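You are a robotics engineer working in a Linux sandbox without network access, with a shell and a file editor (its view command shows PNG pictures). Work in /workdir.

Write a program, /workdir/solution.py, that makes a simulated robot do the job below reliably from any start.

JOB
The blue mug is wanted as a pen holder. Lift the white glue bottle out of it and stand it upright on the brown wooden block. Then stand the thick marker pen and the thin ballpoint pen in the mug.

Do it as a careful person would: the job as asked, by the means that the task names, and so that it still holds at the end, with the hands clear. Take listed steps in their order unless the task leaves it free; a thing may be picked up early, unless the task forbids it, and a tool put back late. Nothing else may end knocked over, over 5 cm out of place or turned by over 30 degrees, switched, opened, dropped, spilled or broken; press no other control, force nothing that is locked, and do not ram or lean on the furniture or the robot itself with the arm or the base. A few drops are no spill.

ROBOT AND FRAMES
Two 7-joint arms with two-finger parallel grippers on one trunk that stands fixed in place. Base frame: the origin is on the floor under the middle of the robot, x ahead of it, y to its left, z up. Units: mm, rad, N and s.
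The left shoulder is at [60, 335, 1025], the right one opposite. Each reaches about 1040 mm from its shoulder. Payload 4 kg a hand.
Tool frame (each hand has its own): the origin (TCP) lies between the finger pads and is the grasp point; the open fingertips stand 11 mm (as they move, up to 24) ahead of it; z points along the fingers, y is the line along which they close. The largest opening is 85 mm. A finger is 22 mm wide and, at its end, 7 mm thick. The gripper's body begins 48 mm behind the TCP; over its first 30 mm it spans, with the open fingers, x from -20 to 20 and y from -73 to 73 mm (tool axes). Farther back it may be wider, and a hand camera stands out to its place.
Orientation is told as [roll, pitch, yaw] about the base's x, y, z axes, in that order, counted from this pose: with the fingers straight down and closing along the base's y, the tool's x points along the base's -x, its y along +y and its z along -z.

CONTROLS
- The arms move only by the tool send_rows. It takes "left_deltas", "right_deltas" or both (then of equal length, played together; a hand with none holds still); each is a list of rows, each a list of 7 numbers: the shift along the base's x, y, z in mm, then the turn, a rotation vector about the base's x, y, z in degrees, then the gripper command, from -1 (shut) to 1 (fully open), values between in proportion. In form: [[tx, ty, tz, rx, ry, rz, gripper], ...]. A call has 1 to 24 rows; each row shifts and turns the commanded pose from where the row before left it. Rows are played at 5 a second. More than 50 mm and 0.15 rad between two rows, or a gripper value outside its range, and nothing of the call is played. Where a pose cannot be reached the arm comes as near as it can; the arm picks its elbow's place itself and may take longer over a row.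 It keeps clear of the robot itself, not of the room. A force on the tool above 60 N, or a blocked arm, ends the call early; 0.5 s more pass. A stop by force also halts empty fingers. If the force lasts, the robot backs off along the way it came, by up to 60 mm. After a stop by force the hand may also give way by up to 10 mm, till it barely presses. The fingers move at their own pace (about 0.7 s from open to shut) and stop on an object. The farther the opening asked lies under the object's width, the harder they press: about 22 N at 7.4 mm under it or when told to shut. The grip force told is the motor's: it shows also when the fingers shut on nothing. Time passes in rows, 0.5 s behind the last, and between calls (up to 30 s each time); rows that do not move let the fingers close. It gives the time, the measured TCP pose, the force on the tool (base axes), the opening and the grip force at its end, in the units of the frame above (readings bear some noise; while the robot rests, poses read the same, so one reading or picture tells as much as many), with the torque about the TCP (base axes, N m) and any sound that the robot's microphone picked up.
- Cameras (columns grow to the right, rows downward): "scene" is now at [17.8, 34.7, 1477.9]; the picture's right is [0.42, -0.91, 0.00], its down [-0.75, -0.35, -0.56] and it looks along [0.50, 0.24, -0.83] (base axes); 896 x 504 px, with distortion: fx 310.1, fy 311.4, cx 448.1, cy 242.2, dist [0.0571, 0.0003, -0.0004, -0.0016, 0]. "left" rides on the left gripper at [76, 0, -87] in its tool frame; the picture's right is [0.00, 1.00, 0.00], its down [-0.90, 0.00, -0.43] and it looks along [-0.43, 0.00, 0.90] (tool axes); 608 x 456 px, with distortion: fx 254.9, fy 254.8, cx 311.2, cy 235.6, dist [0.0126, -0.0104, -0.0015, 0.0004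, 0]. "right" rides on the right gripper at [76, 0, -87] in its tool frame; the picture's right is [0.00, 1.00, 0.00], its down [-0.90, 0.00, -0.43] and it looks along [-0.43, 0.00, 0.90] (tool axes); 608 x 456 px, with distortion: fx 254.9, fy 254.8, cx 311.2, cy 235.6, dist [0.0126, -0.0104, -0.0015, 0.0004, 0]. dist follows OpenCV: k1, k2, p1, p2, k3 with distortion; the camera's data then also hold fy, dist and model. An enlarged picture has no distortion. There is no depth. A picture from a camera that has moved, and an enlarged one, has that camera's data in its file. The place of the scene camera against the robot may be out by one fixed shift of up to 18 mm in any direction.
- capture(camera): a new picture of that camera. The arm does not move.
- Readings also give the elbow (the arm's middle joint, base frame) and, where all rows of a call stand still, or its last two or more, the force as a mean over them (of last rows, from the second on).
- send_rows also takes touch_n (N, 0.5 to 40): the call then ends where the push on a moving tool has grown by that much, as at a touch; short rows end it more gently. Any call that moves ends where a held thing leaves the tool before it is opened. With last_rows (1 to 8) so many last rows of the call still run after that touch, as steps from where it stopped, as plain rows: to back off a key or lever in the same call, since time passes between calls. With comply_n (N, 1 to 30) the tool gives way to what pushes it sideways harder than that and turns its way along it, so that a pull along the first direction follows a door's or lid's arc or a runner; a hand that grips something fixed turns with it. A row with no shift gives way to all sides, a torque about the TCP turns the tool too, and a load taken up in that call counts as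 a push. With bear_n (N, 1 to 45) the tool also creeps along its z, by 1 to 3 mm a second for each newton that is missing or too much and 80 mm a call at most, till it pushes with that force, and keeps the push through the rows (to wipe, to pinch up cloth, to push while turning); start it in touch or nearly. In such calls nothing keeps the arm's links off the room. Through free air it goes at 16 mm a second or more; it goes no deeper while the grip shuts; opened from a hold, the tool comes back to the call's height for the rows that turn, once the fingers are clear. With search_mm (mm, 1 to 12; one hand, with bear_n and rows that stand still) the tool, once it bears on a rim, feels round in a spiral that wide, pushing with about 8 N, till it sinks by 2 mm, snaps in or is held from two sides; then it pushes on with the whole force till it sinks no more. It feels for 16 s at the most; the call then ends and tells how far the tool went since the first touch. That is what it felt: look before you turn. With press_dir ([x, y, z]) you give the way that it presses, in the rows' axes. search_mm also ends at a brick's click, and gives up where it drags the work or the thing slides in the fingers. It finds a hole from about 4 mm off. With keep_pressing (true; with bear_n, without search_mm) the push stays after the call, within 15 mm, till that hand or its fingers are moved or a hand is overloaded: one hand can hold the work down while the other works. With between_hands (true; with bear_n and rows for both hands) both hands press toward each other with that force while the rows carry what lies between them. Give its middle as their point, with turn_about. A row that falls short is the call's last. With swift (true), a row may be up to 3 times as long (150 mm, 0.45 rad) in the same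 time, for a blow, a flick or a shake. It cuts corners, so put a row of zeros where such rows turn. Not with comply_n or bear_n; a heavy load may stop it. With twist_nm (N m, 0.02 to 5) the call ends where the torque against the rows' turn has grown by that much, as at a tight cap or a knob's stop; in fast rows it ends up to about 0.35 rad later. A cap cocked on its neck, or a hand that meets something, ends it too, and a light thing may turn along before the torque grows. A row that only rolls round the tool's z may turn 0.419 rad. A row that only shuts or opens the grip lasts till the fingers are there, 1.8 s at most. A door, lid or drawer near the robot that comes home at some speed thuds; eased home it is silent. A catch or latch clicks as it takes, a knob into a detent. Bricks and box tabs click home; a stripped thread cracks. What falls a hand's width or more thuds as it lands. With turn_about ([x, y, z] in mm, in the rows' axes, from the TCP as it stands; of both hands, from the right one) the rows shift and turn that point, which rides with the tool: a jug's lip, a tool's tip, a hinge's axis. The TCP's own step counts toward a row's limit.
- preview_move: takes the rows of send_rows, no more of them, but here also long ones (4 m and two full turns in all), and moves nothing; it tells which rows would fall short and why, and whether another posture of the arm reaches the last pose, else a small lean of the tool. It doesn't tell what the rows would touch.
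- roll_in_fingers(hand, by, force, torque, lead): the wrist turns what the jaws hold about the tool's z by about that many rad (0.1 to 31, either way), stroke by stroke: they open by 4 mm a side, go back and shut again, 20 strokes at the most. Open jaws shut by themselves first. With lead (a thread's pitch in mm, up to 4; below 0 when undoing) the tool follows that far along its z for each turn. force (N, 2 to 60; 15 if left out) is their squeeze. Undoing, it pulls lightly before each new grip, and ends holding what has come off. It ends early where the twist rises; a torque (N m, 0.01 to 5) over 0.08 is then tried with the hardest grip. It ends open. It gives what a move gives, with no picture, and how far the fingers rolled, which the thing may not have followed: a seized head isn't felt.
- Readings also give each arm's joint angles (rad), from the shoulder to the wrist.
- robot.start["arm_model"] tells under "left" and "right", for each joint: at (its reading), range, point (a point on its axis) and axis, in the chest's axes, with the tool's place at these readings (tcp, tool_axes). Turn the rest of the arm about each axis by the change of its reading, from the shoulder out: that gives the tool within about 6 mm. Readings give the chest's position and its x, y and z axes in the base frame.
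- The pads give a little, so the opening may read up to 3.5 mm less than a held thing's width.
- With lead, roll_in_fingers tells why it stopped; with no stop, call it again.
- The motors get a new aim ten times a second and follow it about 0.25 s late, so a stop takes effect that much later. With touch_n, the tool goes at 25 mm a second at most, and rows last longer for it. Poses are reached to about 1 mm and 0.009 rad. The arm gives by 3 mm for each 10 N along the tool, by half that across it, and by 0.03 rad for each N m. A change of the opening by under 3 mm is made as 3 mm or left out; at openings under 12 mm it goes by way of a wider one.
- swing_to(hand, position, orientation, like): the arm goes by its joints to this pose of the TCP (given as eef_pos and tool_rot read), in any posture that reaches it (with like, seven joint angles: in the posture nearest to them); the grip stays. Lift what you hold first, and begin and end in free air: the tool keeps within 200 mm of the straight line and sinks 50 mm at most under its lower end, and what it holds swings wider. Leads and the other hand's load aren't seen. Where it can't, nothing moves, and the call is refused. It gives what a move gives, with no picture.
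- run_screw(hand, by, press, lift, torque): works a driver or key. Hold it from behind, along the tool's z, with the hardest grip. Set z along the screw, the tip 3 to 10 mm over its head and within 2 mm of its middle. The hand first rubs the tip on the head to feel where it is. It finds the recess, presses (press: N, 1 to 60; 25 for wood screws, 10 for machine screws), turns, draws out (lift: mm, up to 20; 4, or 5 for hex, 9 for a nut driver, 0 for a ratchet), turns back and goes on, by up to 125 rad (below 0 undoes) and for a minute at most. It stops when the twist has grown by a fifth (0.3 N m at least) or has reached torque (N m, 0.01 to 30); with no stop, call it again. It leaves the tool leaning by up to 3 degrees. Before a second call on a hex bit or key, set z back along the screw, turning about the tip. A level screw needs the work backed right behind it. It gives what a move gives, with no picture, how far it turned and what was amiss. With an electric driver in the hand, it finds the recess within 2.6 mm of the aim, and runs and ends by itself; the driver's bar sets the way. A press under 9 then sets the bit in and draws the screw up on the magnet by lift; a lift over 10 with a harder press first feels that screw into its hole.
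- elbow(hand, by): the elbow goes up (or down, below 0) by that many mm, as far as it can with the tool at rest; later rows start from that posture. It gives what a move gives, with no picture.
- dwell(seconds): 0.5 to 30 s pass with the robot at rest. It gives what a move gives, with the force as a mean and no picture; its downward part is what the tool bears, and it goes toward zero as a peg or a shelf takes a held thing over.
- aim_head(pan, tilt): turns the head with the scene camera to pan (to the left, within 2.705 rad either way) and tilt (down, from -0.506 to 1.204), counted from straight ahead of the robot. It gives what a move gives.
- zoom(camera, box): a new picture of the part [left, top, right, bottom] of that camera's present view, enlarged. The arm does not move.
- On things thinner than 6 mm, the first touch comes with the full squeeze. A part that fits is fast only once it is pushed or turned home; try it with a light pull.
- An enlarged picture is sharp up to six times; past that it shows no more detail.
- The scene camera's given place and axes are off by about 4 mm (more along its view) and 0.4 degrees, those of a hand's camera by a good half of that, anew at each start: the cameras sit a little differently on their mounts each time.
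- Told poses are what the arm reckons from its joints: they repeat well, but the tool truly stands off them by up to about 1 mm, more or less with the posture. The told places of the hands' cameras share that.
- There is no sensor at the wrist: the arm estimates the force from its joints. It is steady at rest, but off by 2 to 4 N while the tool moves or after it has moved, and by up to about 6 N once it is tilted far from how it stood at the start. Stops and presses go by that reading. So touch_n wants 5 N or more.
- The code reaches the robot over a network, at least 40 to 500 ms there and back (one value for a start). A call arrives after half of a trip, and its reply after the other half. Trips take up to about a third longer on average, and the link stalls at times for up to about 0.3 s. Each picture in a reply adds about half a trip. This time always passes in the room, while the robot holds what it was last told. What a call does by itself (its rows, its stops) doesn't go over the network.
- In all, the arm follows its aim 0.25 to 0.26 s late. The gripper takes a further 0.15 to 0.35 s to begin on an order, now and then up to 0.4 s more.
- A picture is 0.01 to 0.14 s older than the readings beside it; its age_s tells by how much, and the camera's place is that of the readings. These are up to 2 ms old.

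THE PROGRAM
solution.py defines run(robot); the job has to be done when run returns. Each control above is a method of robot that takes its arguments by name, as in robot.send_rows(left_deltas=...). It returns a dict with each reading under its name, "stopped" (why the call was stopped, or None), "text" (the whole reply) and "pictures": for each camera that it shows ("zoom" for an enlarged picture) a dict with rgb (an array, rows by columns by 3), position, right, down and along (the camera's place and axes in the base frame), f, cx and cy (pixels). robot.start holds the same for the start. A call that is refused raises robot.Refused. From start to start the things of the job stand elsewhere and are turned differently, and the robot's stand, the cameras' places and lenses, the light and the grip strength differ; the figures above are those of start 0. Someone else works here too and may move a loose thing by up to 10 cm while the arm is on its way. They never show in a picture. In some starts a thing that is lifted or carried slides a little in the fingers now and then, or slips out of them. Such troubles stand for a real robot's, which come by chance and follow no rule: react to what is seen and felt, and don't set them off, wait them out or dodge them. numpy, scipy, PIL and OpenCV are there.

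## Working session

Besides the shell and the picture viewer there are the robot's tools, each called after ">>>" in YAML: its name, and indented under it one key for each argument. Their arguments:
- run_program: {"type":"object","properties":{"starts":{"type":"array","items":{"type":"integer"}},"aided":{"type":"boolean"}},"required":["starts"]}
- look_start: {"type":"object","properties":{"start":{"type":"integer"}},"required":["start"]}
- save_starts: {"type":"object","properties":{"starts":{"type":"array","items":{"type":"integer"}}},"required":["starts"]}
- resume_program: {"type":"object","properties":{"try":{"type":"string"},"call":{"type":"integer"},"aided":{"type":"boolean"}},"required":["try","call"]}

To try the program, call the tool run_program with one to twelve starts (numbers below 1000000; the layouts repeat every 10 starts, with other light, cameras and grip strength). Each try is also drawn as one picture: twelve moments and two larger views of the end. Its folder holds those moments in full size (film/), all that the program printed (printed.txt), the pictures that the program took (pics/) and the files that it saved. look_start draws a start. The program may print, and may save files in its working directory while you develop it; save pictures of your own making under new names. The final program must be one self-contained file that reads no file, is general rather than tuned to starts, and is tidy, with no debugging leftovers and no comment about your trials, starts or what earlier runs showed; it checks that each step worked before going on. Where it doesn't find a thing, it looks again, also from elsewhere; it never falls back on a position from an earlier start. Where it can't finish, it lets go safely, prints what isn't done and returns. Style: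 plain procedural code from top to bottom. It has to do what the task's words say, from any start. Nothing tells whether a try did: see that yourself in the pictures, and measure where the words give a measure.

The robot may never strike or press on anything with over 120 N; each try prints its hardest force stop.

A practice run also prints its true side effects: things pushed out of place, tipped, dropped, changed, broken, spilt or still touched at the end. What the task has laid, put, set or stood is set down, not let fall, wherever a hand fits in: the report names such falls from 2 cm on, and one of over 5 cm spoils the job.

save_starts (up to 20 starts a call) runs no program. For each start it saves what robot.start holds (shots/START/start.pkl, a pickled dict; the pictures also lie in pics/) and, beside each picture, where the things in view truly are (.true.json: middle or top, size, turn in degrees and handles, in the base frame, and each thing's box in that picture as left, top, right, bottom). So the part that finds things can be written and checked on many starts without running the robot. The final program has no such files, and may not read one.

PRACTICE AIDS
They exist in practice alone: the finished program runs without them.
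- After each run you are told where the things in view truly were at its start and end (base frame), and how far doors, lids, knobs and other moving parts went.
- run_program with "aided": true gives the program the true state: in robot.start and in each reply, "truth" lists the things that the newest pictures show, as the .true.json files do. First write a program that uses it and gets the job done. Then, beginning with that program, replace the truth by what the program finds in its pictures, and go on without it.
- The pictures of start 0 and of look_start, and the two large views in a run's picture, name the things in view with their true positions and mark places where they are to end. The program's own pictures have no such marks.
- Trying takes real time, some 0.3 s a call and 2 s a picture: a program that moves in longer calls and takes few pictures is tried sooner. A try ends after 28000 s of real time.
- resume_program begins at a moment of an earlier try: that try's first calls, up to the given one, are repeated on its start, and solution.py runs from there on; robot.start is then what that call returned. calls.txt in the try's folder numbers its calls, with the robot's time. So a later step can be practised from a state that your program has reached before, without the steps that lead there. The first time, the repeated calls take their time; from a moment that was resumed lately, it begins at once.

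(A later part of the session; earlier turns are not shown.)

```bash
cd /workdir; cat dev/p2_vision.py
```

```text
# ---------------------------------------------------------------- pictures

def camera_pose(picture):
    axes = np.column_stack([picture[key] for key in ("right", "down", "along")])
    return frame(picture["position"], Rotation.from_matrix(axes).as_matrix())


def project(view, points):
    """Pixels and depths of points."""
    local = within(view.eye, points)
    depth = np.maximum(local[..., 2:], 1.0)
    return local[..., :2] * view.f / depth + view.centre, depth[..., 0]


def sample(view, image, points):
    """An image's values where points appear in a view; 0 outside of it."""
    pixels = np.rint(project(view, points)[0]).astype(int)
    inside = np.all((pixels >= 0) & (pixels < image.shape[1::-1]), axis=-1)
    values = np.zeros(inside.shape + image.shape[2:], image.dtype)
    values[inside] = image[pixels[inside][:, 1], pixels[inside][:, 0]]
    return values


def outline(pixels):
    """The convex outline of some pixels, in sixteenths of a pixel."""
    return cv2.convexHull(np.rint(np.clip(pixels, -2e4, 2e4) * 16).astype(np.int32))


def robot_mask(w, view):
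    """Where the robot's arms and hands show in a view."""
    mask = np.zeros(view.tone.shape[:2], np.uint8)
    ball = turned((-45, 35), (0, 60), (45, 35), sides=8)
    for hand in HANDS:
        tool = tool_frame(w, hand)
        parts = [carry(tool, corners) for corners, _ in hand_parts(w.read[hand + "_grip_width"])]
        if hand != view.camera:
            joints = [w.arms[hand].shoulder, np.array(w.read[hand + "_elbow"]), on_axis(tool, -w.arms[hand].hand)]
            parts += [np.vstack([ball + a, ball + b]) for a, b in zip(joints, joints[1:])]
        for corners in parts[:5] if hand == view.camera else parts:
            pixels, depth = project(view, corners)
            if depth.min() > 5:
                rim = 1.0 if hand == view.camera else 5.0
                cv2.fillConvexPoly(mask, outline(pixels), 1, shift=4)
                cv2.polylines(mask, [outline(pixels)], True, 1, int(1 + 2 * rim * view.f / depth.mean()), shift=4)
    return mask > 0


def ramp(value, threshold, width):
    return np.clip((value - threshold) / width, -1, 1)


def classify(w, view):
    """Rates each pixel from -1 to 1 for each colour, by how it differs from the bench's wood."""
    camera = w.cameras[view.camera]
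    view.eye = view.told @ camera.error
    view.free = ~robot_mask(w, view)
    red, blue, light = np.moveaxis(view.tone - camera.wood, 2, 0)
    wood = -ramp(np.hypot(red, blue), 0.07, 0.02)
    bare = light[(wood > 0) & view.free]
    light = light - (np.median(bare) if bare.size > 0.1 * light.size else 0)
    teal = np.minimum(ramp(-red, 0.17, 0.07), -ramp(blue, 0.3, 0.07))
    grey = np.minimum.reduce([ramp(blue - red, 0.085, 0.04), -ramp(blue, 0.3, 0.07), -ramp(-red, 0.2, 0.05)])
    black = np.maximum(np.minimum(grey, ramp(-light, 0.25, 0.2)),
                       np.minimum(ramp(-light, 1.0, 0.2), -ramp(np.hypot(red, blue), 0.3, 0.07)))
    purple = np.minimum(ramp(blue, 0.35, 0.15), ramp(red, 0.05, 0.08))
    view.colours = {
        "wood": wood, "teal": teal, "black": black, "purple": purple, "any": np.zeros_like(wood),
        "white": np.minimum(grey, ramp(light, -0.3, 0.2)),
        "blue": np.minimum(ramp(blue, 0.33, 0.15), ramp(-red, 0.1, 0.1)),
        "brown": np.minimum(ramp(red - blue, 0.2, 0.1), ramp(red, 0.07, 0.04)),
        "label": np.maximum.reduce([grey, purple, black]),
        "teal or black": np.maximum(teal, black),
    }


def take_view(w, name, points=None):
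    """A picture of one camera, enlarged to the given points if there are any."""
    camera = w.cameras[name]
    carrier = np.eye(4) if name == "scene" else tool_frame(w, name)
    limits = np.tile(camera.size, 2)
    window = limits * [0, 0, 1, 1]
    if points is not None:
        camera.eye = carrier @ camera.mount @ camera.error
        pixels = project(camera, points)[0]
        wanted = np.clip(np.r_[pixels.min(0), pixels.max(0)], 0, limits)
        if np.all(wanted[2:] - wanted[:2] > 40):
            window = wanted
    picture = w.robot.zoom(camera=name, box=[int(edge) for edge in window])["pictures"]["zoom"]
    logs = np.log(cv2.GaussianBlur(picture["rgb"].astype(np.float32), (0, 0), 0.8) + 8)
    tone = np.dstack([logs[..., 0] - logs[..., 1], logs[..., 2] - logs[..., 1], logs.mean(2)])
    view = SimpleNamespace(camera=name, told=camera_pose(picture), tone=tone, f=picture["f"],
                           centre=np.array([picture["cx"], picture["cy"]]))
    camera.mount = np.linalg.inv(carrier) @ view.told
    classify(w, view)
    return view


# ---------------------------------------------------------------- fitting shapes to pictures

def paint(view, name, pose):
    """Draws a thing: part i as 1 + i, a band round it as 1 + i + the number of parts.

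    Gives the drawing, the slice of the view that it covers and what one pixel counts: its mm^2,
    but no more than 1, so that coarse views count less."""
    projected = [project(view, carry(pose, corners)) for _, corners in PARTS[name]]
    depths = [depth.mean() for _, depth in projected]
    pixel = np.mean(depths) / view.f
    if min(depth.min() for _, depth in projected) < 15:
        return np.zeros((0, 0), np.uint8), np.s_[:0, :0], 0.0
    band = int(1 + 7 / pixel)
    pixels = np.vstack([pixels for pixels, _ in projected])
    size = view.free.shape[::-1]
    low = np.clip(pixels.min(0) - band, 0, size).astype(int)
    high = np.clip(pixels.max(0) + band, 0, size).astype(int)
    drawing = np.zeros((high - low)[::-1], np.uint8)
    if drawing.size:
        outlines = [(int(i), outline(projected[i][0] - low)) for i in np.argsort(depths)[::-1]]
        for i, shape in outlines:
            cv2.polylines(drawing, [shape], True, 1 + i + len(outlines), band, shift=4)
        for i, shape in outlines:
            cv2.fillConvexPoly(drawing, shape, 1 + i, shift=4)
    return drawing, np.s_[low[1]:high[1], low[0]:high[0]], min(pixel, 1) ** 2


def evidence_for(w, name, views, hide_itself=False):
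    """Per view: what each pixel scores under each number of a thing's drawing, and which pixels count.

    Pixels that the robot covers, or that another known thing accounts for, do not count."""
    evidence = []
    for view in views:
        taken = np.zeros(view.free.shape, np.uint8)
        for other in w.poses if hide_itself else w.poses.keys() - {name}:
            drawing, window, _ = paint(view, other, w.poses[other])
            for i, (colour, _) in enumerate(PARTS[other]):
                taken[window] |= (drawing == 1 + i) & (view.colours[colour][window] > 0)
        counts = view.free & (cv2.dilate(taken, np.ones((3, 3), np.uint8)) == 0)
        colours = [(WEIGHT.get(colour, 1) * counts.astype(np.float32), view.colours[colour]) for colour, _ in PARTS[name]]
        scores = np.stack([np.zeros(counts.shape, np.float32)]
                          + [weight * (rating - CHANCE) for weight, rating in colours]
                          + [-weight * np.maximum(rating, 0) for weight, rating in colours])
        evidence.append((view, scores, counts))
    return evidence


def agreement(evidence, name, pose):
    """How much better than by chance the pictures agree with a thing in this pose, in mm^2."""
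    total = 0.0
    for view, scores, _ in evidence:
        drawing, window, area = paint(view, name, pose)
        total += area * np.take_along_axis(scores[(slice(None),) + window], drawing[None], 0).sum()
    return total


def judge(evidence, name, pose):
    """A pose with how much of the thing shows (1: one whole view), how well that matches, and both in one."""
    visible, whole = 1.0, 1.0
    weights = np.array([0] + [WEIGHT.get(colour, 1) for colour, _ in PARTS[name]] + [0] * len(PARTS[name]))
    for view, _, counts in evidence:
        drawing, window, area = paint(view, name, pose)
        visible += area * weights[drawing][counts[window]].sum()
        whole = max(whole, area * weights[drawing].sum())
    score = agreement(evidence, name, pose)
    shown = visible / whole if visible > 1 else 0
    return SimpleNamespace(pose=pose, shown=shown, match=CHANCE + score / visible, merit=score / whole)


def refine(evidence, name, pose_of, start, steps=(4, 2, 1, 0.5)):
    """Climbs from `start` to the numbers whose pose agrees best with the pictures."""
    best = np.array(start, float)
    top = agreement(evidence, name, pose_of(best))
    for step in steps:
        for _ in range(10):
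            before = top
            for move in np.eye(len(best)) * step:
                for numbers in (best + move, best - move):
                    score = agreement(evidence, name, pose_of(numbers))
                    if score > top:
                        best, top = numbers, score
                        break
            if top == before:
                break
    return judge(evidence, name, pose_of(best))


def refine_along(evidence, name, pose, pivot, shifts, turns, **options):
    """Refines a pose by shifts along some directions and turns about some axes through a pivot."""
    shifts, turns = np.reshape(shifts, (-1, 3)), np.reshape(turns, (-1, 3))

    def pose_of(numbers):
        return frame(numbers[:len(shifts)] @ shifts) @ turned_about(pivot, numbers[len(shifts):] @ turns / 60) @ pose

    return refine(evidence, name, pose_of, np.zeros(len(shifts) + len(turns)), **options)


# ---------------------------------------------------------------- finding the things

def support(w, name, places):
    """The height of what a thing rests on at these (x, y): bench, block or the mug's floor."""
    places = np.asarray(places)[..., :2]
    points = np.concatenate([places, np.full(places.shape[:-1] + (1,), w.table)], -1)
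    height = points[..., 2].copy()
    if name in LENGTH and "block" in w.poses:
        height += BLOCK_HEIGHT * np.all(np.abs(within(w.poses["block"], points)[..., :2]) < (57, 32), axis=-1)
    if name == "bottle" and "mug" in w.poses:
        height += MUG_FLOOR * (np.linalg.norm(places - w.poses["mug"][:2, 3], axis=-1) < 25)
    return height


def resting_pose(w, name, lying, numbers):
    """The pose(s) of a thing at rest, from (x, y) of its key part and its turn as an arc at 60 mm."""
    numbers = np.asarray(numbers, float)
    turn = Rotation.from_rotvec(numbers[..., 2:] / 60 * UP).as_matrix()
    height = support(w, name, numbers) + (LYING_HEIGHT[name] if lying else middle(name)[2])
    if lying:
        turn = turn @ np.array([[0, 0, 1], [1, 0, 0], [0, 1, 0]])
    return frame(np.concatenate([numbers[..., :2], height[..., None]], -1) - turn @ middle(name), turn)


def leaning_pose(w, name, flipped, numbers):
    """The pose of a pen in the mug, from (x, y) of its foot and of where it passes the rim."""
    room = MUG_BORE - LYING_HEIGHT[name] + 1
    low, high = (spot * min(1.0, room / max(np.linalg.norm(spot), 1e-6)) for spot in np.reshape(numbers, (2, 2)))
    axis = unit(np.r_[high - low, MUG_HEIGHT - MUG_FLOOR - LYING_HEIGHT[name] / 2])
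    foot = w.poses["mug"][:3, 3] + np.r_[low, MUG_FLOOR + LYING_HEIGHT[name] * np.hypot(*axis[:2])]
    if flipped:
        foot, axis = foot + LENGTH[name] * axis, -axis
    side = unit(np.cross([0, 1, 0], axis))
    return frame(foot, np.column_stack([side, np.cross(axis, side), axis]))


def zone_grid(step):
    xs, ys = np.arange(*ZONE_X, step), np.arange(*ZONE_Y, step)
    return np.stack(np.meshgrid(xs, ys, indexing="ij"), -1).astype(float)


def resting_guesses(w, evidence, name, lying, count):
    """The likeliest places of a thing at rest anywhere in the zone, as (votes, numbers)."""
    places = zone_grid(3 if name == "ballpoint" else 6).reshape(-1, 2)
    height = support(w, name, places) + (LYING_HEIGHT[name] if lying else middle(name)[2])
    votes = sum(sample(view, scores[1 + KEY_PART[name]], np.c_[places, height]) for view, scores, _ in evidence)
    places = places[votes > max(0, 0.3 * votes.max())]
    if not len(places):
        return []
    arcs = np.linspace(0, 120 * np.pi, 36 if lying else 8, endpoint=False)
    numbers = np.c_[np.repeat(places, len(arcs), 0), np.tile(arcs, len(places))]
    poses = resting_pose(w, name, lying, numbers)
    votes = np.zeros(len(numbers))
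    for i, (_, corners) in enumerate(PARTS[name]):
        centre, half = corners.mean(0), np.ptp(corners, axis=0) / 2
        probes = {1 + i: centre + 0.6 * np.diag(half)[np.argmax(half)] * [[-1], [0], [1]]}
        if name in PENS:
            probes[1 + i + len(PARTS[name])] = centre + [[half[0] + 8, 0, 0], [-half[0] - 8, 0, 0]]
        for number, points in probes.items():
            votes += sum(sample(view, scores[number], carry(poses, points)).sum(1) for view, scores, _ in evidence)
    guesses = []
    while len(guesses) < count and votes.max() > 0:
        best = numbers[np.argmax(votes)]
        guesses.append((votes.max(), best))
        alike = np.cos((numbers[:, 2] - best[2]) / 60) > 0.5
        votes[alike & (np.linalg.norm(numbers[:, :2] - best[:2], axis=1) < 40)] = 0
    return guesses


def resting_fits(w, evidence, name):
    fits = []
    for lying in {"mug": [False], "block": [False], "bottle": [False, True]}.get(name, [True]):
        for _, guess in resting_guesses(w, evidence, name, lying, 3):
            fits.append(refine(evidence, name, lambda numbers: resting_pose(w, name, lying, numbers), guess, COARSE))
    return fits


def best_turn(evidence, name, pose, pivot, axis):
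    """The best of a thing's poses all round an axis."""
    turns = [turned_about(pivot, angle * axis) @ pose for angle in np.arange(0, 2 * np.pi, np.pi / 12)]
    return max(turns, key=lambda option: agreement(evidence, name, option))


def leaning_fits(w, evidence, name):
    spots = [np.zeros(2)] + list(turned((0, 24), sides=6)[:, :2])
    starts = [np.r_[low, high] for low in spots for high in turned((0, 28), sides=14)[:, :2]]
    fits = []
    for flipped in (False, True):
        def pose_of(numbers):
            return leaning_pose(w, name, flipped, numbers)
        ranked = sorted(starts, key=lambda numbers: -agreement(evidence, name, pose_of(numbers)))
        fits += [refine(evidence, name, pose_of, start) for start in ranked[:2]]
    return fits


def convincing(fit):
    return fit.merit > 0.04 and fit.shown > 0.25


def settle(evidence, name, pose):
    """Refines the pose of a thing at rest by sliding and turning it on what it rests on."""
    pivot = carry(pose, middle(name)[None])[0]
    if name == "mug":
        pose = best_turn(evidence, name, pose, pivot, UP)
    return refine_along(evidence, name, pose, pivot, np.eye(3)[:2], UP)


def is_look_alike(w, name, fit):
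    """Whether the first survey, which saw the thing elsewhere, showed much the same at this place."""
    if name not in w.backdrop:
        return False
    before = judge(w.backdrop[name], name, fit.pose)
    return before.shown > 0.7 and before.match > fit.match - 0.3


def find(w, name, views):
    """Searches the pictures for a thing that is not in a hand, and notes its pose if it shows."""
    evidence = evidence_for(w, name, views)
    known = settle(evidence, name, w.poses[name]) if name in w.poses else None
    fits = [known] if known else []
    if not (known and known.match > 0.6 and known.shown > 1 and is_level(known.pose)):
        fits += [fit for fit in resting_fits(w, evidence, name) if not is_look_alike(w, name, fit)]
        if name in PENS and "mug" in w.poses:
            fits += leaning_fits(w, evidence, name)
    if known and known.merit > -0.1:
        # Where a thing is merely hidden, a faint likeness elsewhere must not move it.
        fits = [fit for fit in fits if fit.merit > 0.3 or displacement(name, known.pose, fit.pose) < 70]
    if not fits:
        return False
    best = max(fits, key=lambda fit: fit.merit)
    if name == "mug":
        best = settle(evidence, name, best.pose)
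    if name in LENGTH and best.shown > 1.5 and best.match < 0.5:
        askew = refine_along(evidence, name, best.pose, on_axis(best.pose, LENGTH[name] / 2), np.eye(3), np.eye(3))
        if askew.match > best.match + 0.2 and askew.shown > 1.5:
            best = askew
    if convincing(best):
        w.poses[name] = best.pose
    return convincing(best)


def find_held(w, views):
    """Finds how the held thing sits in the fingers, if it has plainly slid or swung between them."""
    name, tool = w.held.name, tool_frame(w, w.held.hand)
    evidence = evidence_for(w, name, views)
    pads, axes = on_axis(tool, 15), tool[:3, :3].T
    best = judge(evidence, name, w.poses[name])
    fit = refine_along(evidence, name, best.pose, pads, axes, axes[1])
    if fit.match > best.match + 0.08:
        best = fit
    if best.match < 0.35:
        fit = refine_along(evidence, name, best_turn(evidence, name, best.pose, pads, axes[1]), pads, axes, axes[1])
        if fit.match > best.match + 0.2:
            best = fit
    if convincing(best):
        w.poses[name], w.held.grip = best.pose, np.linalg.inv(tool) @ best.pose


def in_mug(w, name, pose):
    """Whether a thing in this pose reaches well down into the mug."""
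    if "mug" not in w.poses:
        return False
    ends = within(w.poses["mug"], carry(pose, np.array([[0, 0, 0], [0, 0, LENGTH[name]]], float)))
    foot, top = ends[np.argsort(ends[:, 2])]
    return np.hypot(*foot[:2]) < MUG_BORE and foot[2] < 0.6 * MUG_HEIGHT and top[2] > 0.9 * MUG_HEIGHT


def is_level(pose):
    """Whether a thing stands upright or lies flat."""
    return abs(pose[2, 2]) > 0.9999 or abs(pose[2, 2]) < 0.01


def align_cameras(w, views, names):
    """Corrects the cameras' mounts and the bench's height, so that all views agree on these things.

    What earlier pictures told is kept as w.belief: its numbers, and a matrix of their weights."""
    centres = [carry(w.poses[name], middle(name)[None])[0] - w.table * UP for name in names]
    rays = []
    for i, name in enumerate(names):
        for evidence in evidence_for(w, name, views):
            view = evidence[0]
            fit = refine_along([evidence], name, w.poses[name], centres[i], view.eye[:3, :2].T, [], steps=COARSE)
            ray = within(view.eye, carry(fit.pose, middle(name)[None])[0])
            if fit.match > 0.4 and fit.shown > 0.6:
                rays.append((i, view, unit(ray) / (1 + ray[2] / view.f)))

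    def unpack(numbers):
        errors = numbers[:18].reshape(3, 6)
        mounts = frame(errors[:, :3], Rotation.from_rotvec(errors[:, 3:], degrees=True).as_matrix())
        return dict(zip(CAMERAS, mounts)), np.c_[numbers[19:].reshape(-1, 2), np.full(len(names), numbers[18])]

    def misses(numbers):
        errors, shifts = unpack(numbers)
        off = [np.cross(within(view.told @ errors[view.camera], centres[i] + shifts[i]), ray) for i, view, ray in rays]
        return np.concatenate([weights @ (numbers[:19] - believed), numbers[19:] / 50] + off)

    believed, weights = w.belief
    found = least_squares(misses, np.r_[believed, np.zeros(2 * len(names))], loss="soft_l1", f_scale=2)
    spread = np.linalg.inv(found.jac.T @ found.jac)[:19, :19]
    w.belief = found.x[:19], np.linalg.cholesky(np.linalg.inv(spread)).T
    errors, shifts = unpack(found.x)
    slides = dict(zip(names, shifts[:, :2]))
    for name in w.poses:
        w.poses[name] = frame(np.r_[slides.get(name, (0, 0)), found.x[18] - w.table]) @ w.poses[name]
    w.table = found.x[18]
    for view in views:
        w.cameras[view.camera].error = errors[view.camera]
        classify(w, view)


def find_bench(w, views):
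    """Finds the mug, and by it the bench's height and the colour of the wood in each camera."""
    evidence = evidence_for(w, "mug", views)
    options = []
    for w.table in np.arange(550.0, 1000.0, 12.0):
        for _, guess in resting_guesses(w, evidence, "mug", False, 1):
            options.append(judge(evidence, "mug", resting_pose(w, "mug", False, guess)))
    if not options:
        return False
    pose = max(options, key=lambda fit: fit.merit).pose
    fit = refine_along(evidence, "mug", pose, pose[:3, 3], np.eye(3), UP, steps=COARSE)
    if fit.match < 0.1:
        return False
    w.poses["mug"], w.table = fit.pose, fit.pose[2, 3]
    around = fit.pose[:3, 3] + turned(*[(0, radius) for radius in range(70, 200, 10)], sides=60)
    for view in views:
        tones = sample(view, view.tone, around)[sample(view, view.free, around)]
        if len(tones) > 50:
            w.cameras[view.camera].wood = np.median(tones, axis=0)
        classify(w, view)
    doubts = ([10] * 3 + [0.35] * 3) + ([2] * 3 + [0.25] * 3) * 2 + [50]
    w.belief = np.r_[np.zeros(18), w.table], np.diag(1 / np.array(doubts))
    align_cameras(w, views, ["mug"])
    return True


def map_clutter(w, views):
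    """Notes where the bench begins and how far each spot of it is from anything that covers the wood."""
    step = 5
    places = zone_grid(step)
    points = np.dstack([places, np.full(places.shape[:2], w.table)])
    bare = np.any([sample(view, (view.colours["wood"] > 0) & view.free, points) for view in views], axis=0)
    bare = cv2.morphologyEx(bare.astype(np.uint8), cv2.MORPH_OPEN, np.ones((3, 3), np.uint8)) > 0
    w.front = places[np.argmax(bare.mean(1) > 0.5 * bare.mean(1).max()), 0, 0]
    covered = ~bare & (places[..., 0] > w.front + 2 * step)
    for name, pose in w.poses.items():
        covered &= gap_to(name, pose, points) > 30
    covered = cv2.morphologyEx(covered.astype(np.uint8), cv2.MORPH_OPEN, np.ones((7, 7), np.uint8))
    w.clutter = step * (cv2.distanceTransform(1 - covered, cv2.DIST_L2, 3)
                        - cv2.distanceTransform(covered, cv2.DIST_L2, 3))
```

```bash
cd /workdir; cat dev/p3_motion.py
```

```text
# ---------------------------------------------------------------- moving a hand

def tool_frames(poses):
    angles = np.reshape(poses[..., 3:], (-1, 3)) * [1, 1, -1]
    turns = Rotation.from_euler("ZXY", angles, degrees=True).as_matrix() * [1, -1, -1]
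    return frame(poses[..., :3], turns.reshape(poses.shape[:-1] + (3, 3)))


def tool_frame(w, hand):
    turn = Rotation.from_euler("xyz", w.read[hand + "_tool_rot"]).as_matrix()
    return frame(w.read[hand + "_eef_pos"], turn * [-1, 1, -1])


def tool_pose(w, hand):
    tool = tool_frame(w, hand)
    heading, roll, dip = Rotation.from_matrix(tool[:3, :3] * [1, -1, -1]).as_euler("ZXY", degrees=True)
    return np.r_[tool[:3, 3], nearest_turn(heading, w.arms[hand].heading), roll, -dip]


def mirrored(hand, pose):
    return np.array(pose, float) * (1 if hand == "left" else np.array([1, -1, 1, -1, -1, 1]))


def shifted(poses, shift):
    return poses + np.concatenate([shift, np.zeros_like(shift)], -1)


def apart(a, b):
    """The way between tool poses, with a degree counted as 4.5 mm."""
    return np.maximum(np.linalg.norm((a - b)[..., :3], axis=-1), 4.5 * np.linalg.norm((a - b)[..., 3:], axis=-1))


def spaced(waypoints, pace, most=1000):
    """Poses at even steps along the lines between waypoints."""
    waypoints = np.array(waypoints)
    way = np.r_[0, np.cumsum(apart(waypoints[1:], waypoints[:-1]))]
    stations = np.linspace(0, way[-1], 1 + min(most, 1 + int(way[-1] / pace)))
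    return np.column_stack([np.interp(stations, way, column) for column in waypoints.T])


def rows_for(w, hand, poses):
    """The rows that lead a hand from where it is through these poses."""
    tools = np.concatenate([tool_frame(w, hand)[None], tool_frames(poses)])
    turns = Rotation.from_matrix(tools[1:, :3, :3] @ np.swapaxes(tools[:-1, :3, :3], 1, 2))
    grip = np.full(len(poses), 2 * w.arms[hand].opening / OPEN - 1)
    return {hand + "_deltas": np.c_[np.diff(tools[:, :3, 3], axis=0), turns.as_rotvec(degrees=True), grip].tolist()}


def can_follow(w, hand, waypoints):
    poses = spaced([tool_pose(w, hand), *waypoints], 30, most=24)[1:]
    try:
        return "every row is in reach" in w.robot.preview_move(**rows_for(w, hand, poses))["text"]
    except w.robot.Refused:
        return False


def follow(w, hand, waypoints, pace, **options):
    """Moves a hand through waypoints at `pace` mm a row; tells whether it got to the last one."""
    path = spaced([tool_pose(w, hand), *waypoints], pace)[1:]
    for first in range(0, len(path), 24):
        poses = path[first:first + 24]
        w.read = w.robot.send_rows(**rows_for(w, hand, poses), **options)
        w.arms[hand].heading = tool_pose(w, hand)[3]
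        if w.read["stopped"] or apart(tool_pose(w, hand), poses[-1]) > 12:
            return False
    return True


def set_opening(w, hand, opening):
    """Opens or shuts the fingers, and tells how wide they stand then."""
    w.arms[hand].opening = opening
    w.read = w.robot.send_rows(**{hand + "_deltas": [[0, 0, 0, 0, 0, 0, 2 * opening / OPEN - 1]]})
    return w.read[hand + "_grip_width"]


def holding(w):
    """Whether a hand still holds a thing; one that has left the fingers is forgotten."""
    if w.held and w.read[w.held.hand + "_grip_width"] < 3:
        print(f"The {w.held.name} has left the fingers.")
        del w.poses[w.held.name]
        w.held = None
    return w.held is not None


# ---------------------------------------------------------------- reach and room

def wrist_offset(w, hand, poses):
    """From the shoulder to the wrist."""
    return on_axis(tool_frames(poses), -w.arms[hand].hand) - w.arms[hand].shoulder


def in_reach(w, hand, poses):
    """The poses, drawn level toward the shoulder or pushed from it as far as the arm needs."""
    offset = wrist_offset(w, hand, poses)
    out = np.linalg.norm(offset[..., :2], axis=-1, keepdims=True)
    least, most = (np.sqrt(np.maximum(reach ** 2 - offset[..., 2:] ** 2, 200 ** 2)) for reach in (330, 700))
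    return shifted(poses, offset * [1, 1, 0] * (np.clip(out, least, most) / out - 1))


def strain(w, hand, poses):
    """What it costs that the arm, elbow up, stretches, twists and bends its wrist so far.

    The fingers are to hang below the line of the forearm: above it the wrist would flip over."""
    arm, offset = w.arms[hand], wrist_offset(w, hand, poses)
    reach = np.linalg.norm(offset, axis=-1)
    cosine = np.clip((arm.fore ** 2 + reach ** 2 - arm.upper ** 2) / (2 * arm.fore * reach), -1, 1)
    rise = np.arcsin(offset[..., 2] / reach) - np.arccos(cosine)
    fingers = tool_frames(poses)[..., :3, 2]
    out, up = (fingers * unit(offset * [1, 1, 0])).sum(-1), fingers[..., 2]
    bend = np.degrees(np.arccos(np.clip(out * np.cos(rise) + up * np.sin(rise), -1, 1)))
    hang = out * np.sin(rise) - up * np.cos(rise)
    shares = np.minimum(np.abs([(reach - 510) / 208, (poses[..., 3] - bearing(offset)) / 160, bend / 114]), 2)
    return (0.3 * shares ** 2 + TOO_COSTLY * shares ** 30).sum(0) + 20 * np.maximum(0.25 - hang, 0) ** 2


def tightness(room):
    """What it costs to have only so many mm of room."""
    return 8 * np.exp(-room / 3.5)


def crowding(w, points, rooms, ignored):
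    """What it costs that points (by plan, pose and point) come near the things and the clutter."""
    cells = np.clip((points[..., :2] - (ZONE_X[0], ZONE_Y[0])) / 5, 0, np.array(w.clutter.shape) - 1).astype(int)
    clutter = np.maximum(w.clutter[cells[..., 0], cells[..., 1]], points[..., 2] - w.table - CLUTTER_HEIGHT) - rooms
    cost = 2.5 * np.clip((20 - clutter.min((1, 2))) / 40, 0, 1)
    for name in w.poses.keys() - ignored:
        cost += tightness((gap_to(name, w.poses[name], points, far=25.0) - rooms).min((1, 2)))
    return cost


def hand_cost(w, hand, paths, opening, ignored=frozenset()):
    """What it costs to take a hand along each of these paths."""
    points, rooms, fingers = hand_skin(opening)
    points = carry(tool_frames(paths), points)
    other_hand = on_axis(tool_frame(w, HANDS[hand == "left"]), -60)
    return (strain(w, hand, paths).max(1) + crowding(w, points, rooms, ignored)
            + tightness((points[..., 2] - w.table - rooms)[..., ~fingers].min((1, 2)))
            + tightness(np.linalg.norm(points - other_hand, axis=-1).min((1, 2)) - 120))


def shaft(w, hand, poses, heights):
    """The way straight up from each pose, as far as the arm's reach allows."""
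    return in_reach(w, hand, shifted(poses[..., None, :], np.outer(heights, UP)))


def route(w, hand, goal):
    """A way that rises, crosses over all that is under it, and ends above the goal."""
    start = tool_pose(w, hand)
    load = hand_skin(w.arms[hand].opening)[0]
    if w.held:
        load = np.vstack([load, carry(w.held.grip, thing_skin(w.held.name))])
    crossing = in_reach(w, hand, spaced([start, goal], 20))
    for _ in range(3):
        points = carry(tool_frames(crossing), load)
        ground = np.full(points.shape[:2], w.table + CLUTTER_HEIGHT)
        for name in w.poses.keys() - {w.held and w.held.name}:
            corners = carry(w.poses[name], np.vstack([part for _, part in PARTS[name]]))
            margin = 35 if w.held else 110
            under = (points[..., :2] > corners.min(0)[:2] - margin) & (points[..., :2] < corners.max(0)[:2] + margin)
            ground = np.where(under.all(-1), np.maximum(ground, corners[:, 2].max()), ground)
        lowest = points[..., 2].min(1)
        level = (lowest + (ground - points[..., 2]).max(1)).max() + HEADROOM
        crossing = in_reach(w, hand, shifted(crossing, np.outer(np.maximum(level - lowest, 0), UP)))
    return [*shaft(w, hand, start, np.arange(20, crossing[0, 2] - start[2], 20)), *crossing]


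def park(w, hand):
    """Takes an empty hand back to its post."""
    post = mirrored(hand, POST)
    for _ in range(3):
        if apart(tool_pose(w, hand), post) > 12:
            follow(w, hand, [*route(w, hand, post), post], 30)
    if w.arms[hand].opening < OPEN:
        set_opening(w, hand, OPEN)
        w.read = w.robot.elbow(hand=hand, by=200)


# ---------------------------------------------------------------- planning grips and placings

def grip_choices(w, name, hand):
    """The ways to take a thing, each with the tool's pose, the opening and what speaks against it."""
    pose = w.poses[name]
    ahead = bearing(pose[:3, 3] - w.arms[hand].shoulder)
    choices = []
    if name == "bottle" and pose[2, 2] > 0.8:
        for turn, tilt in itertools.product(range(-60, 61, 15), (20, 30, 40, 50, 60)):
            choices.append(SimpleNamespace(
                key=(hand, turn, tilt), lying=False, station=CAP_HEIGHT, spot=on_axis(pose, CAP_HEIGHT),
                pad=(-8, 0, fingertip(CAP_WIDTH)), angles=(ahead + turn, 0, tilt), upright=tilt,
                width=CAP_WIDTH, opening=70, cost=(turn / 45) ** 2 + ((tilt - 40) / 40) ** 2))
    else:
        # A lying thing is taken by the pads' corners near one end, so that it can be raised on the other.
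        ends, skews = ((1, -1), (0, -15, 15, -30, 30)) if name in PENS else ((1,), (0,))
        width = LYING_WIDTH[name]
        for end, slant, skew, spare in itertools.product(ends, (10, 20, 30, 36, 42), skews, (20, 12)):
            outward = end * pose[:3, 2]
            station = LENGTH[name] / 2 + end * (LENGTH[name] / 2 - GRIP_INSET[name])
            spot = on_axis(pose, station) - (LYING_HEIGHT[name] - 1) * UP
            choices.append(SimpleNamespace(
                key=(hand, end, slant, skew, spare), lying=True, station=station,
                spot=np.r_[spot[:2], max(spot[2], w.table + 1)], pad=(11, 0, fingertip(width)),
                angles=(nearest_turn(bearing(outward) + skew, ahead), 0, np.degrees(np.arcsin(outward[2])) - slant),
                upright=90 - slant, width=width, opening=min(OPEN, round(width + spare + abs(skew) / 5)),
                cost=((slant - 36) / 30) ** 2 + abs(skew) / 25 + (name == "ballpoint" and end == 1)))
    over_target = on_axis(w.poses[TARGET[name]], 140)
    for choice in choices:
        turn = tool_frames(np.r_[0, 0, 0, choice.angles])[:3, :3]
        choice.hand, choice.goal = hand, np.r_[choice.spot - turn @ choice.pad, choice.angles]
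        placing = np.r_[over_target, bearing(over_target - w.arms[hand].shoulder), 0, choice.upright - 10 * (name in PENS)]
        choice.cost += min(strain(w, hand, placing), 4)
    return choices


def as_held(w, name, plan, tool):
    """A thing as it will sit in the tool once the jaws have centred it."""
    local = np.linalg.inv(tool) @ w.poses[name]
    axis = unit(local[:3, 2] * [1, 0, 1])
    turn = Rotation.align_vectors([axis], [local[:3, 2]])[0].as_matrix()
    grip = frame(on_axis(local, plan.station) * [1, 0, 1] - plan.station * axis, turn @ local[:3, :3])
    foot = LENGTH[name] if name in PENS and plan.station < LENGTH[name] / 2 else 0
    return SimpleNamespace(name=name, hand=plan.hand, grip=grip, foot=foot, width=plan.width)


def grips(w, name, previous):
    """Yields the plans for taking a thing from which it can be brought to its target, best first."""
    plans = [plan for hand in ([previous.hand] if previous else HANDS) for plan in grip_choices(w, name, hand)]
    for plan in plans:
        path = shaft(w, plan.hand, plan.goal, (20, 45, 70, 100, 130, 165, 200))
        plan.near = path[1 if plan.lying else 2]
        if not plan.lying:
            path[:5] = shifted(plan.goal, np.outer((20, 45, 70, 100, 130), UP))
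        plan.cost += hand_cost(w, plan.hand, np.vstack([plan.goal, path])[None], plan.opening)[0]
    keep = previous and previous.key
    for plan in sorted(plans, key=lambda plan: plan.cost - (plan.key == keep))[:12]:
        held = as_held(w, name, plan, tool_frames(plan.goal))
        if plan.cost < TOO_COSTLY and (plan.key == keep or placings(w, held, TARGET[name], None)):
            yield plan


def placings(w, held, target, previous):
    """Plans for setting a held thing down on the block, in the mug or on the bench, best first.

    A plan is searched as six numbers: the hand's turn from the heading of its arm, its roll, the
    thing's lean away from the hand, the (x, y) of its foot from the middle, and the gap under it."""
    name, hand = held.name, held.hand
    if target == "mug":
        spot, lean = on_axis(w.poses["mug"], MUG_FLOOR), 10
        low, high = np.array([(-60, -18, -18, -25, -25, -4), (60, 18, 22, 25, 25, 10)])
    elif target == "block":
        spot, lean = on_axis(w.poses["block"], BLOCK_HEIGHT), 0
        low, high = np.array([(-60, 0, 0, 0, 0, 0), (60, 0, 0, 0, 0, 0)])
    else:
        spot, lean = np.array([w.front + 180, 0, w.table]), 90 if name in PENS else 0
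        low, high = np.array([(-150, 0, 0.6 * lean, -80, -250, 0), (150, 0, lean, 80, 250, 0)])
    foot = on_axis(held.grip, held.foot)
    down = unit(foot - on_axis(held.grip, LENGTH[name] / 2))
    upright = np.degrees(np.arctan2(-down[0], down[2]))
    opening = min(OPEN, round(held.width + (12 if name in PENS else 26)))
    load = carry(held.grip, thing_skin(name))
    lowest = np.vstack([load, hand_parts(held.width)[0][0], hand_parts(held.width)[1][0]])

    def rate(numbers):
        feet = spot + np.c_[numbers[:, 3:5], np.zeros(len(numbers))]
        heading = bearing(feet - w.arms[hand].shoulder) + numbers[:, 0]
        goals = np.c_[np.zeros_like(feet), heading, numbers[:, 1], upright - numbers[:, 2]]
        turns = tool_frames(goals)[:, :3, :3]
        goals[:, :2] = (feet - turns @ foot)[:, :2]
        goals[:, 2] = spot[2] + numbers[:, 5] - (turns[:, 2] @ lowest.T).min(1)
        out = -turns @ down if target == "mug" else np.tile(UP, (len(goals), 1))
        depth = (MUG_HEIGHT - MUG_FLOOR if target == "mug" else 10) + HEADROOM - numbers[:, 5:]
        paths = np.stack([shifted(goals, share * depth * out / out[:, 2:]) for share in (0, 0.5, 1)], 1)
        clear = shifted(goals, 55 * unit(UP - turns[:, :, 2]))
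        cost = (hand_cost(w, hand, np.concatenate([paths, clear[:, None]], 1), opening, {name})
                + crowding(w, carry(tool_frames(paths), load), 0, {name, "block"} if target == "block" else {name})
                + (((numbers[:, :3] - (0, 0, lean)) / (60 if target else 200, 25, 25)) ** 2).sum(1))
        if target == "mug":
            # A pen is to lean outward a little, close to the rim that it will rest on, and to touch the floor.
            at_rim = numbers[:, 3:5] + (MUG_HEIGHT - MUG_FLOOR) * out[:, :2] / out[:, 2:]
            cost += (((MUG_BORE - LYING_HEIGHT[name] - 9 - np.linalg.norm(at_rim, axis=1)) / 7) ** 2
                     + (((numbers[:, 3:5] - 0.3 * at_rim) / 12) ** 2).sum(1) + ((numbers[:, 5] + 4) / 16) ** 2)
        if target == "block":
            cost += 1.5 * (turns @ held.grip[:3, 0] @ w.poses["block"][:3, 1]) ** 2
        return [SimpleNamespace(hand=hand, opening=0, release=opening, numbers=numbers[i], gap=numbers[i, 5],
                                goal=goals[i], near=paths[i, 2], clear=clear[i], cost=cost[i])
                for i in range(len(numbers))]

    dice = np.random.default_rng(0)
    plans = rate(dice.uniform(low, high, (240 if target != "block" else 40, 6)))
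    for spread in (0.15, 0.08, 0.04):
        best = np.repeat([plan.numbers for plan in sorted(plans, key=lambda plan: plan.cost)[:8]], 10, 0)
        plans += rate(np.clip(dice.normal(best, spread * (high - low)), low, high))
    if previous:
        plans += rate(previous.numbers[None])
        plans[-1].cost -= 0.7
    varied = []
    for plan in sorted(plans, key=lambda plan: plan.cost):
        if plan.cost < TOO_COSTLY and all(abs(plan.goal[3] - other.goal[3]) > 12 for other in varied):
            varied.append(plan)
    return varied
```

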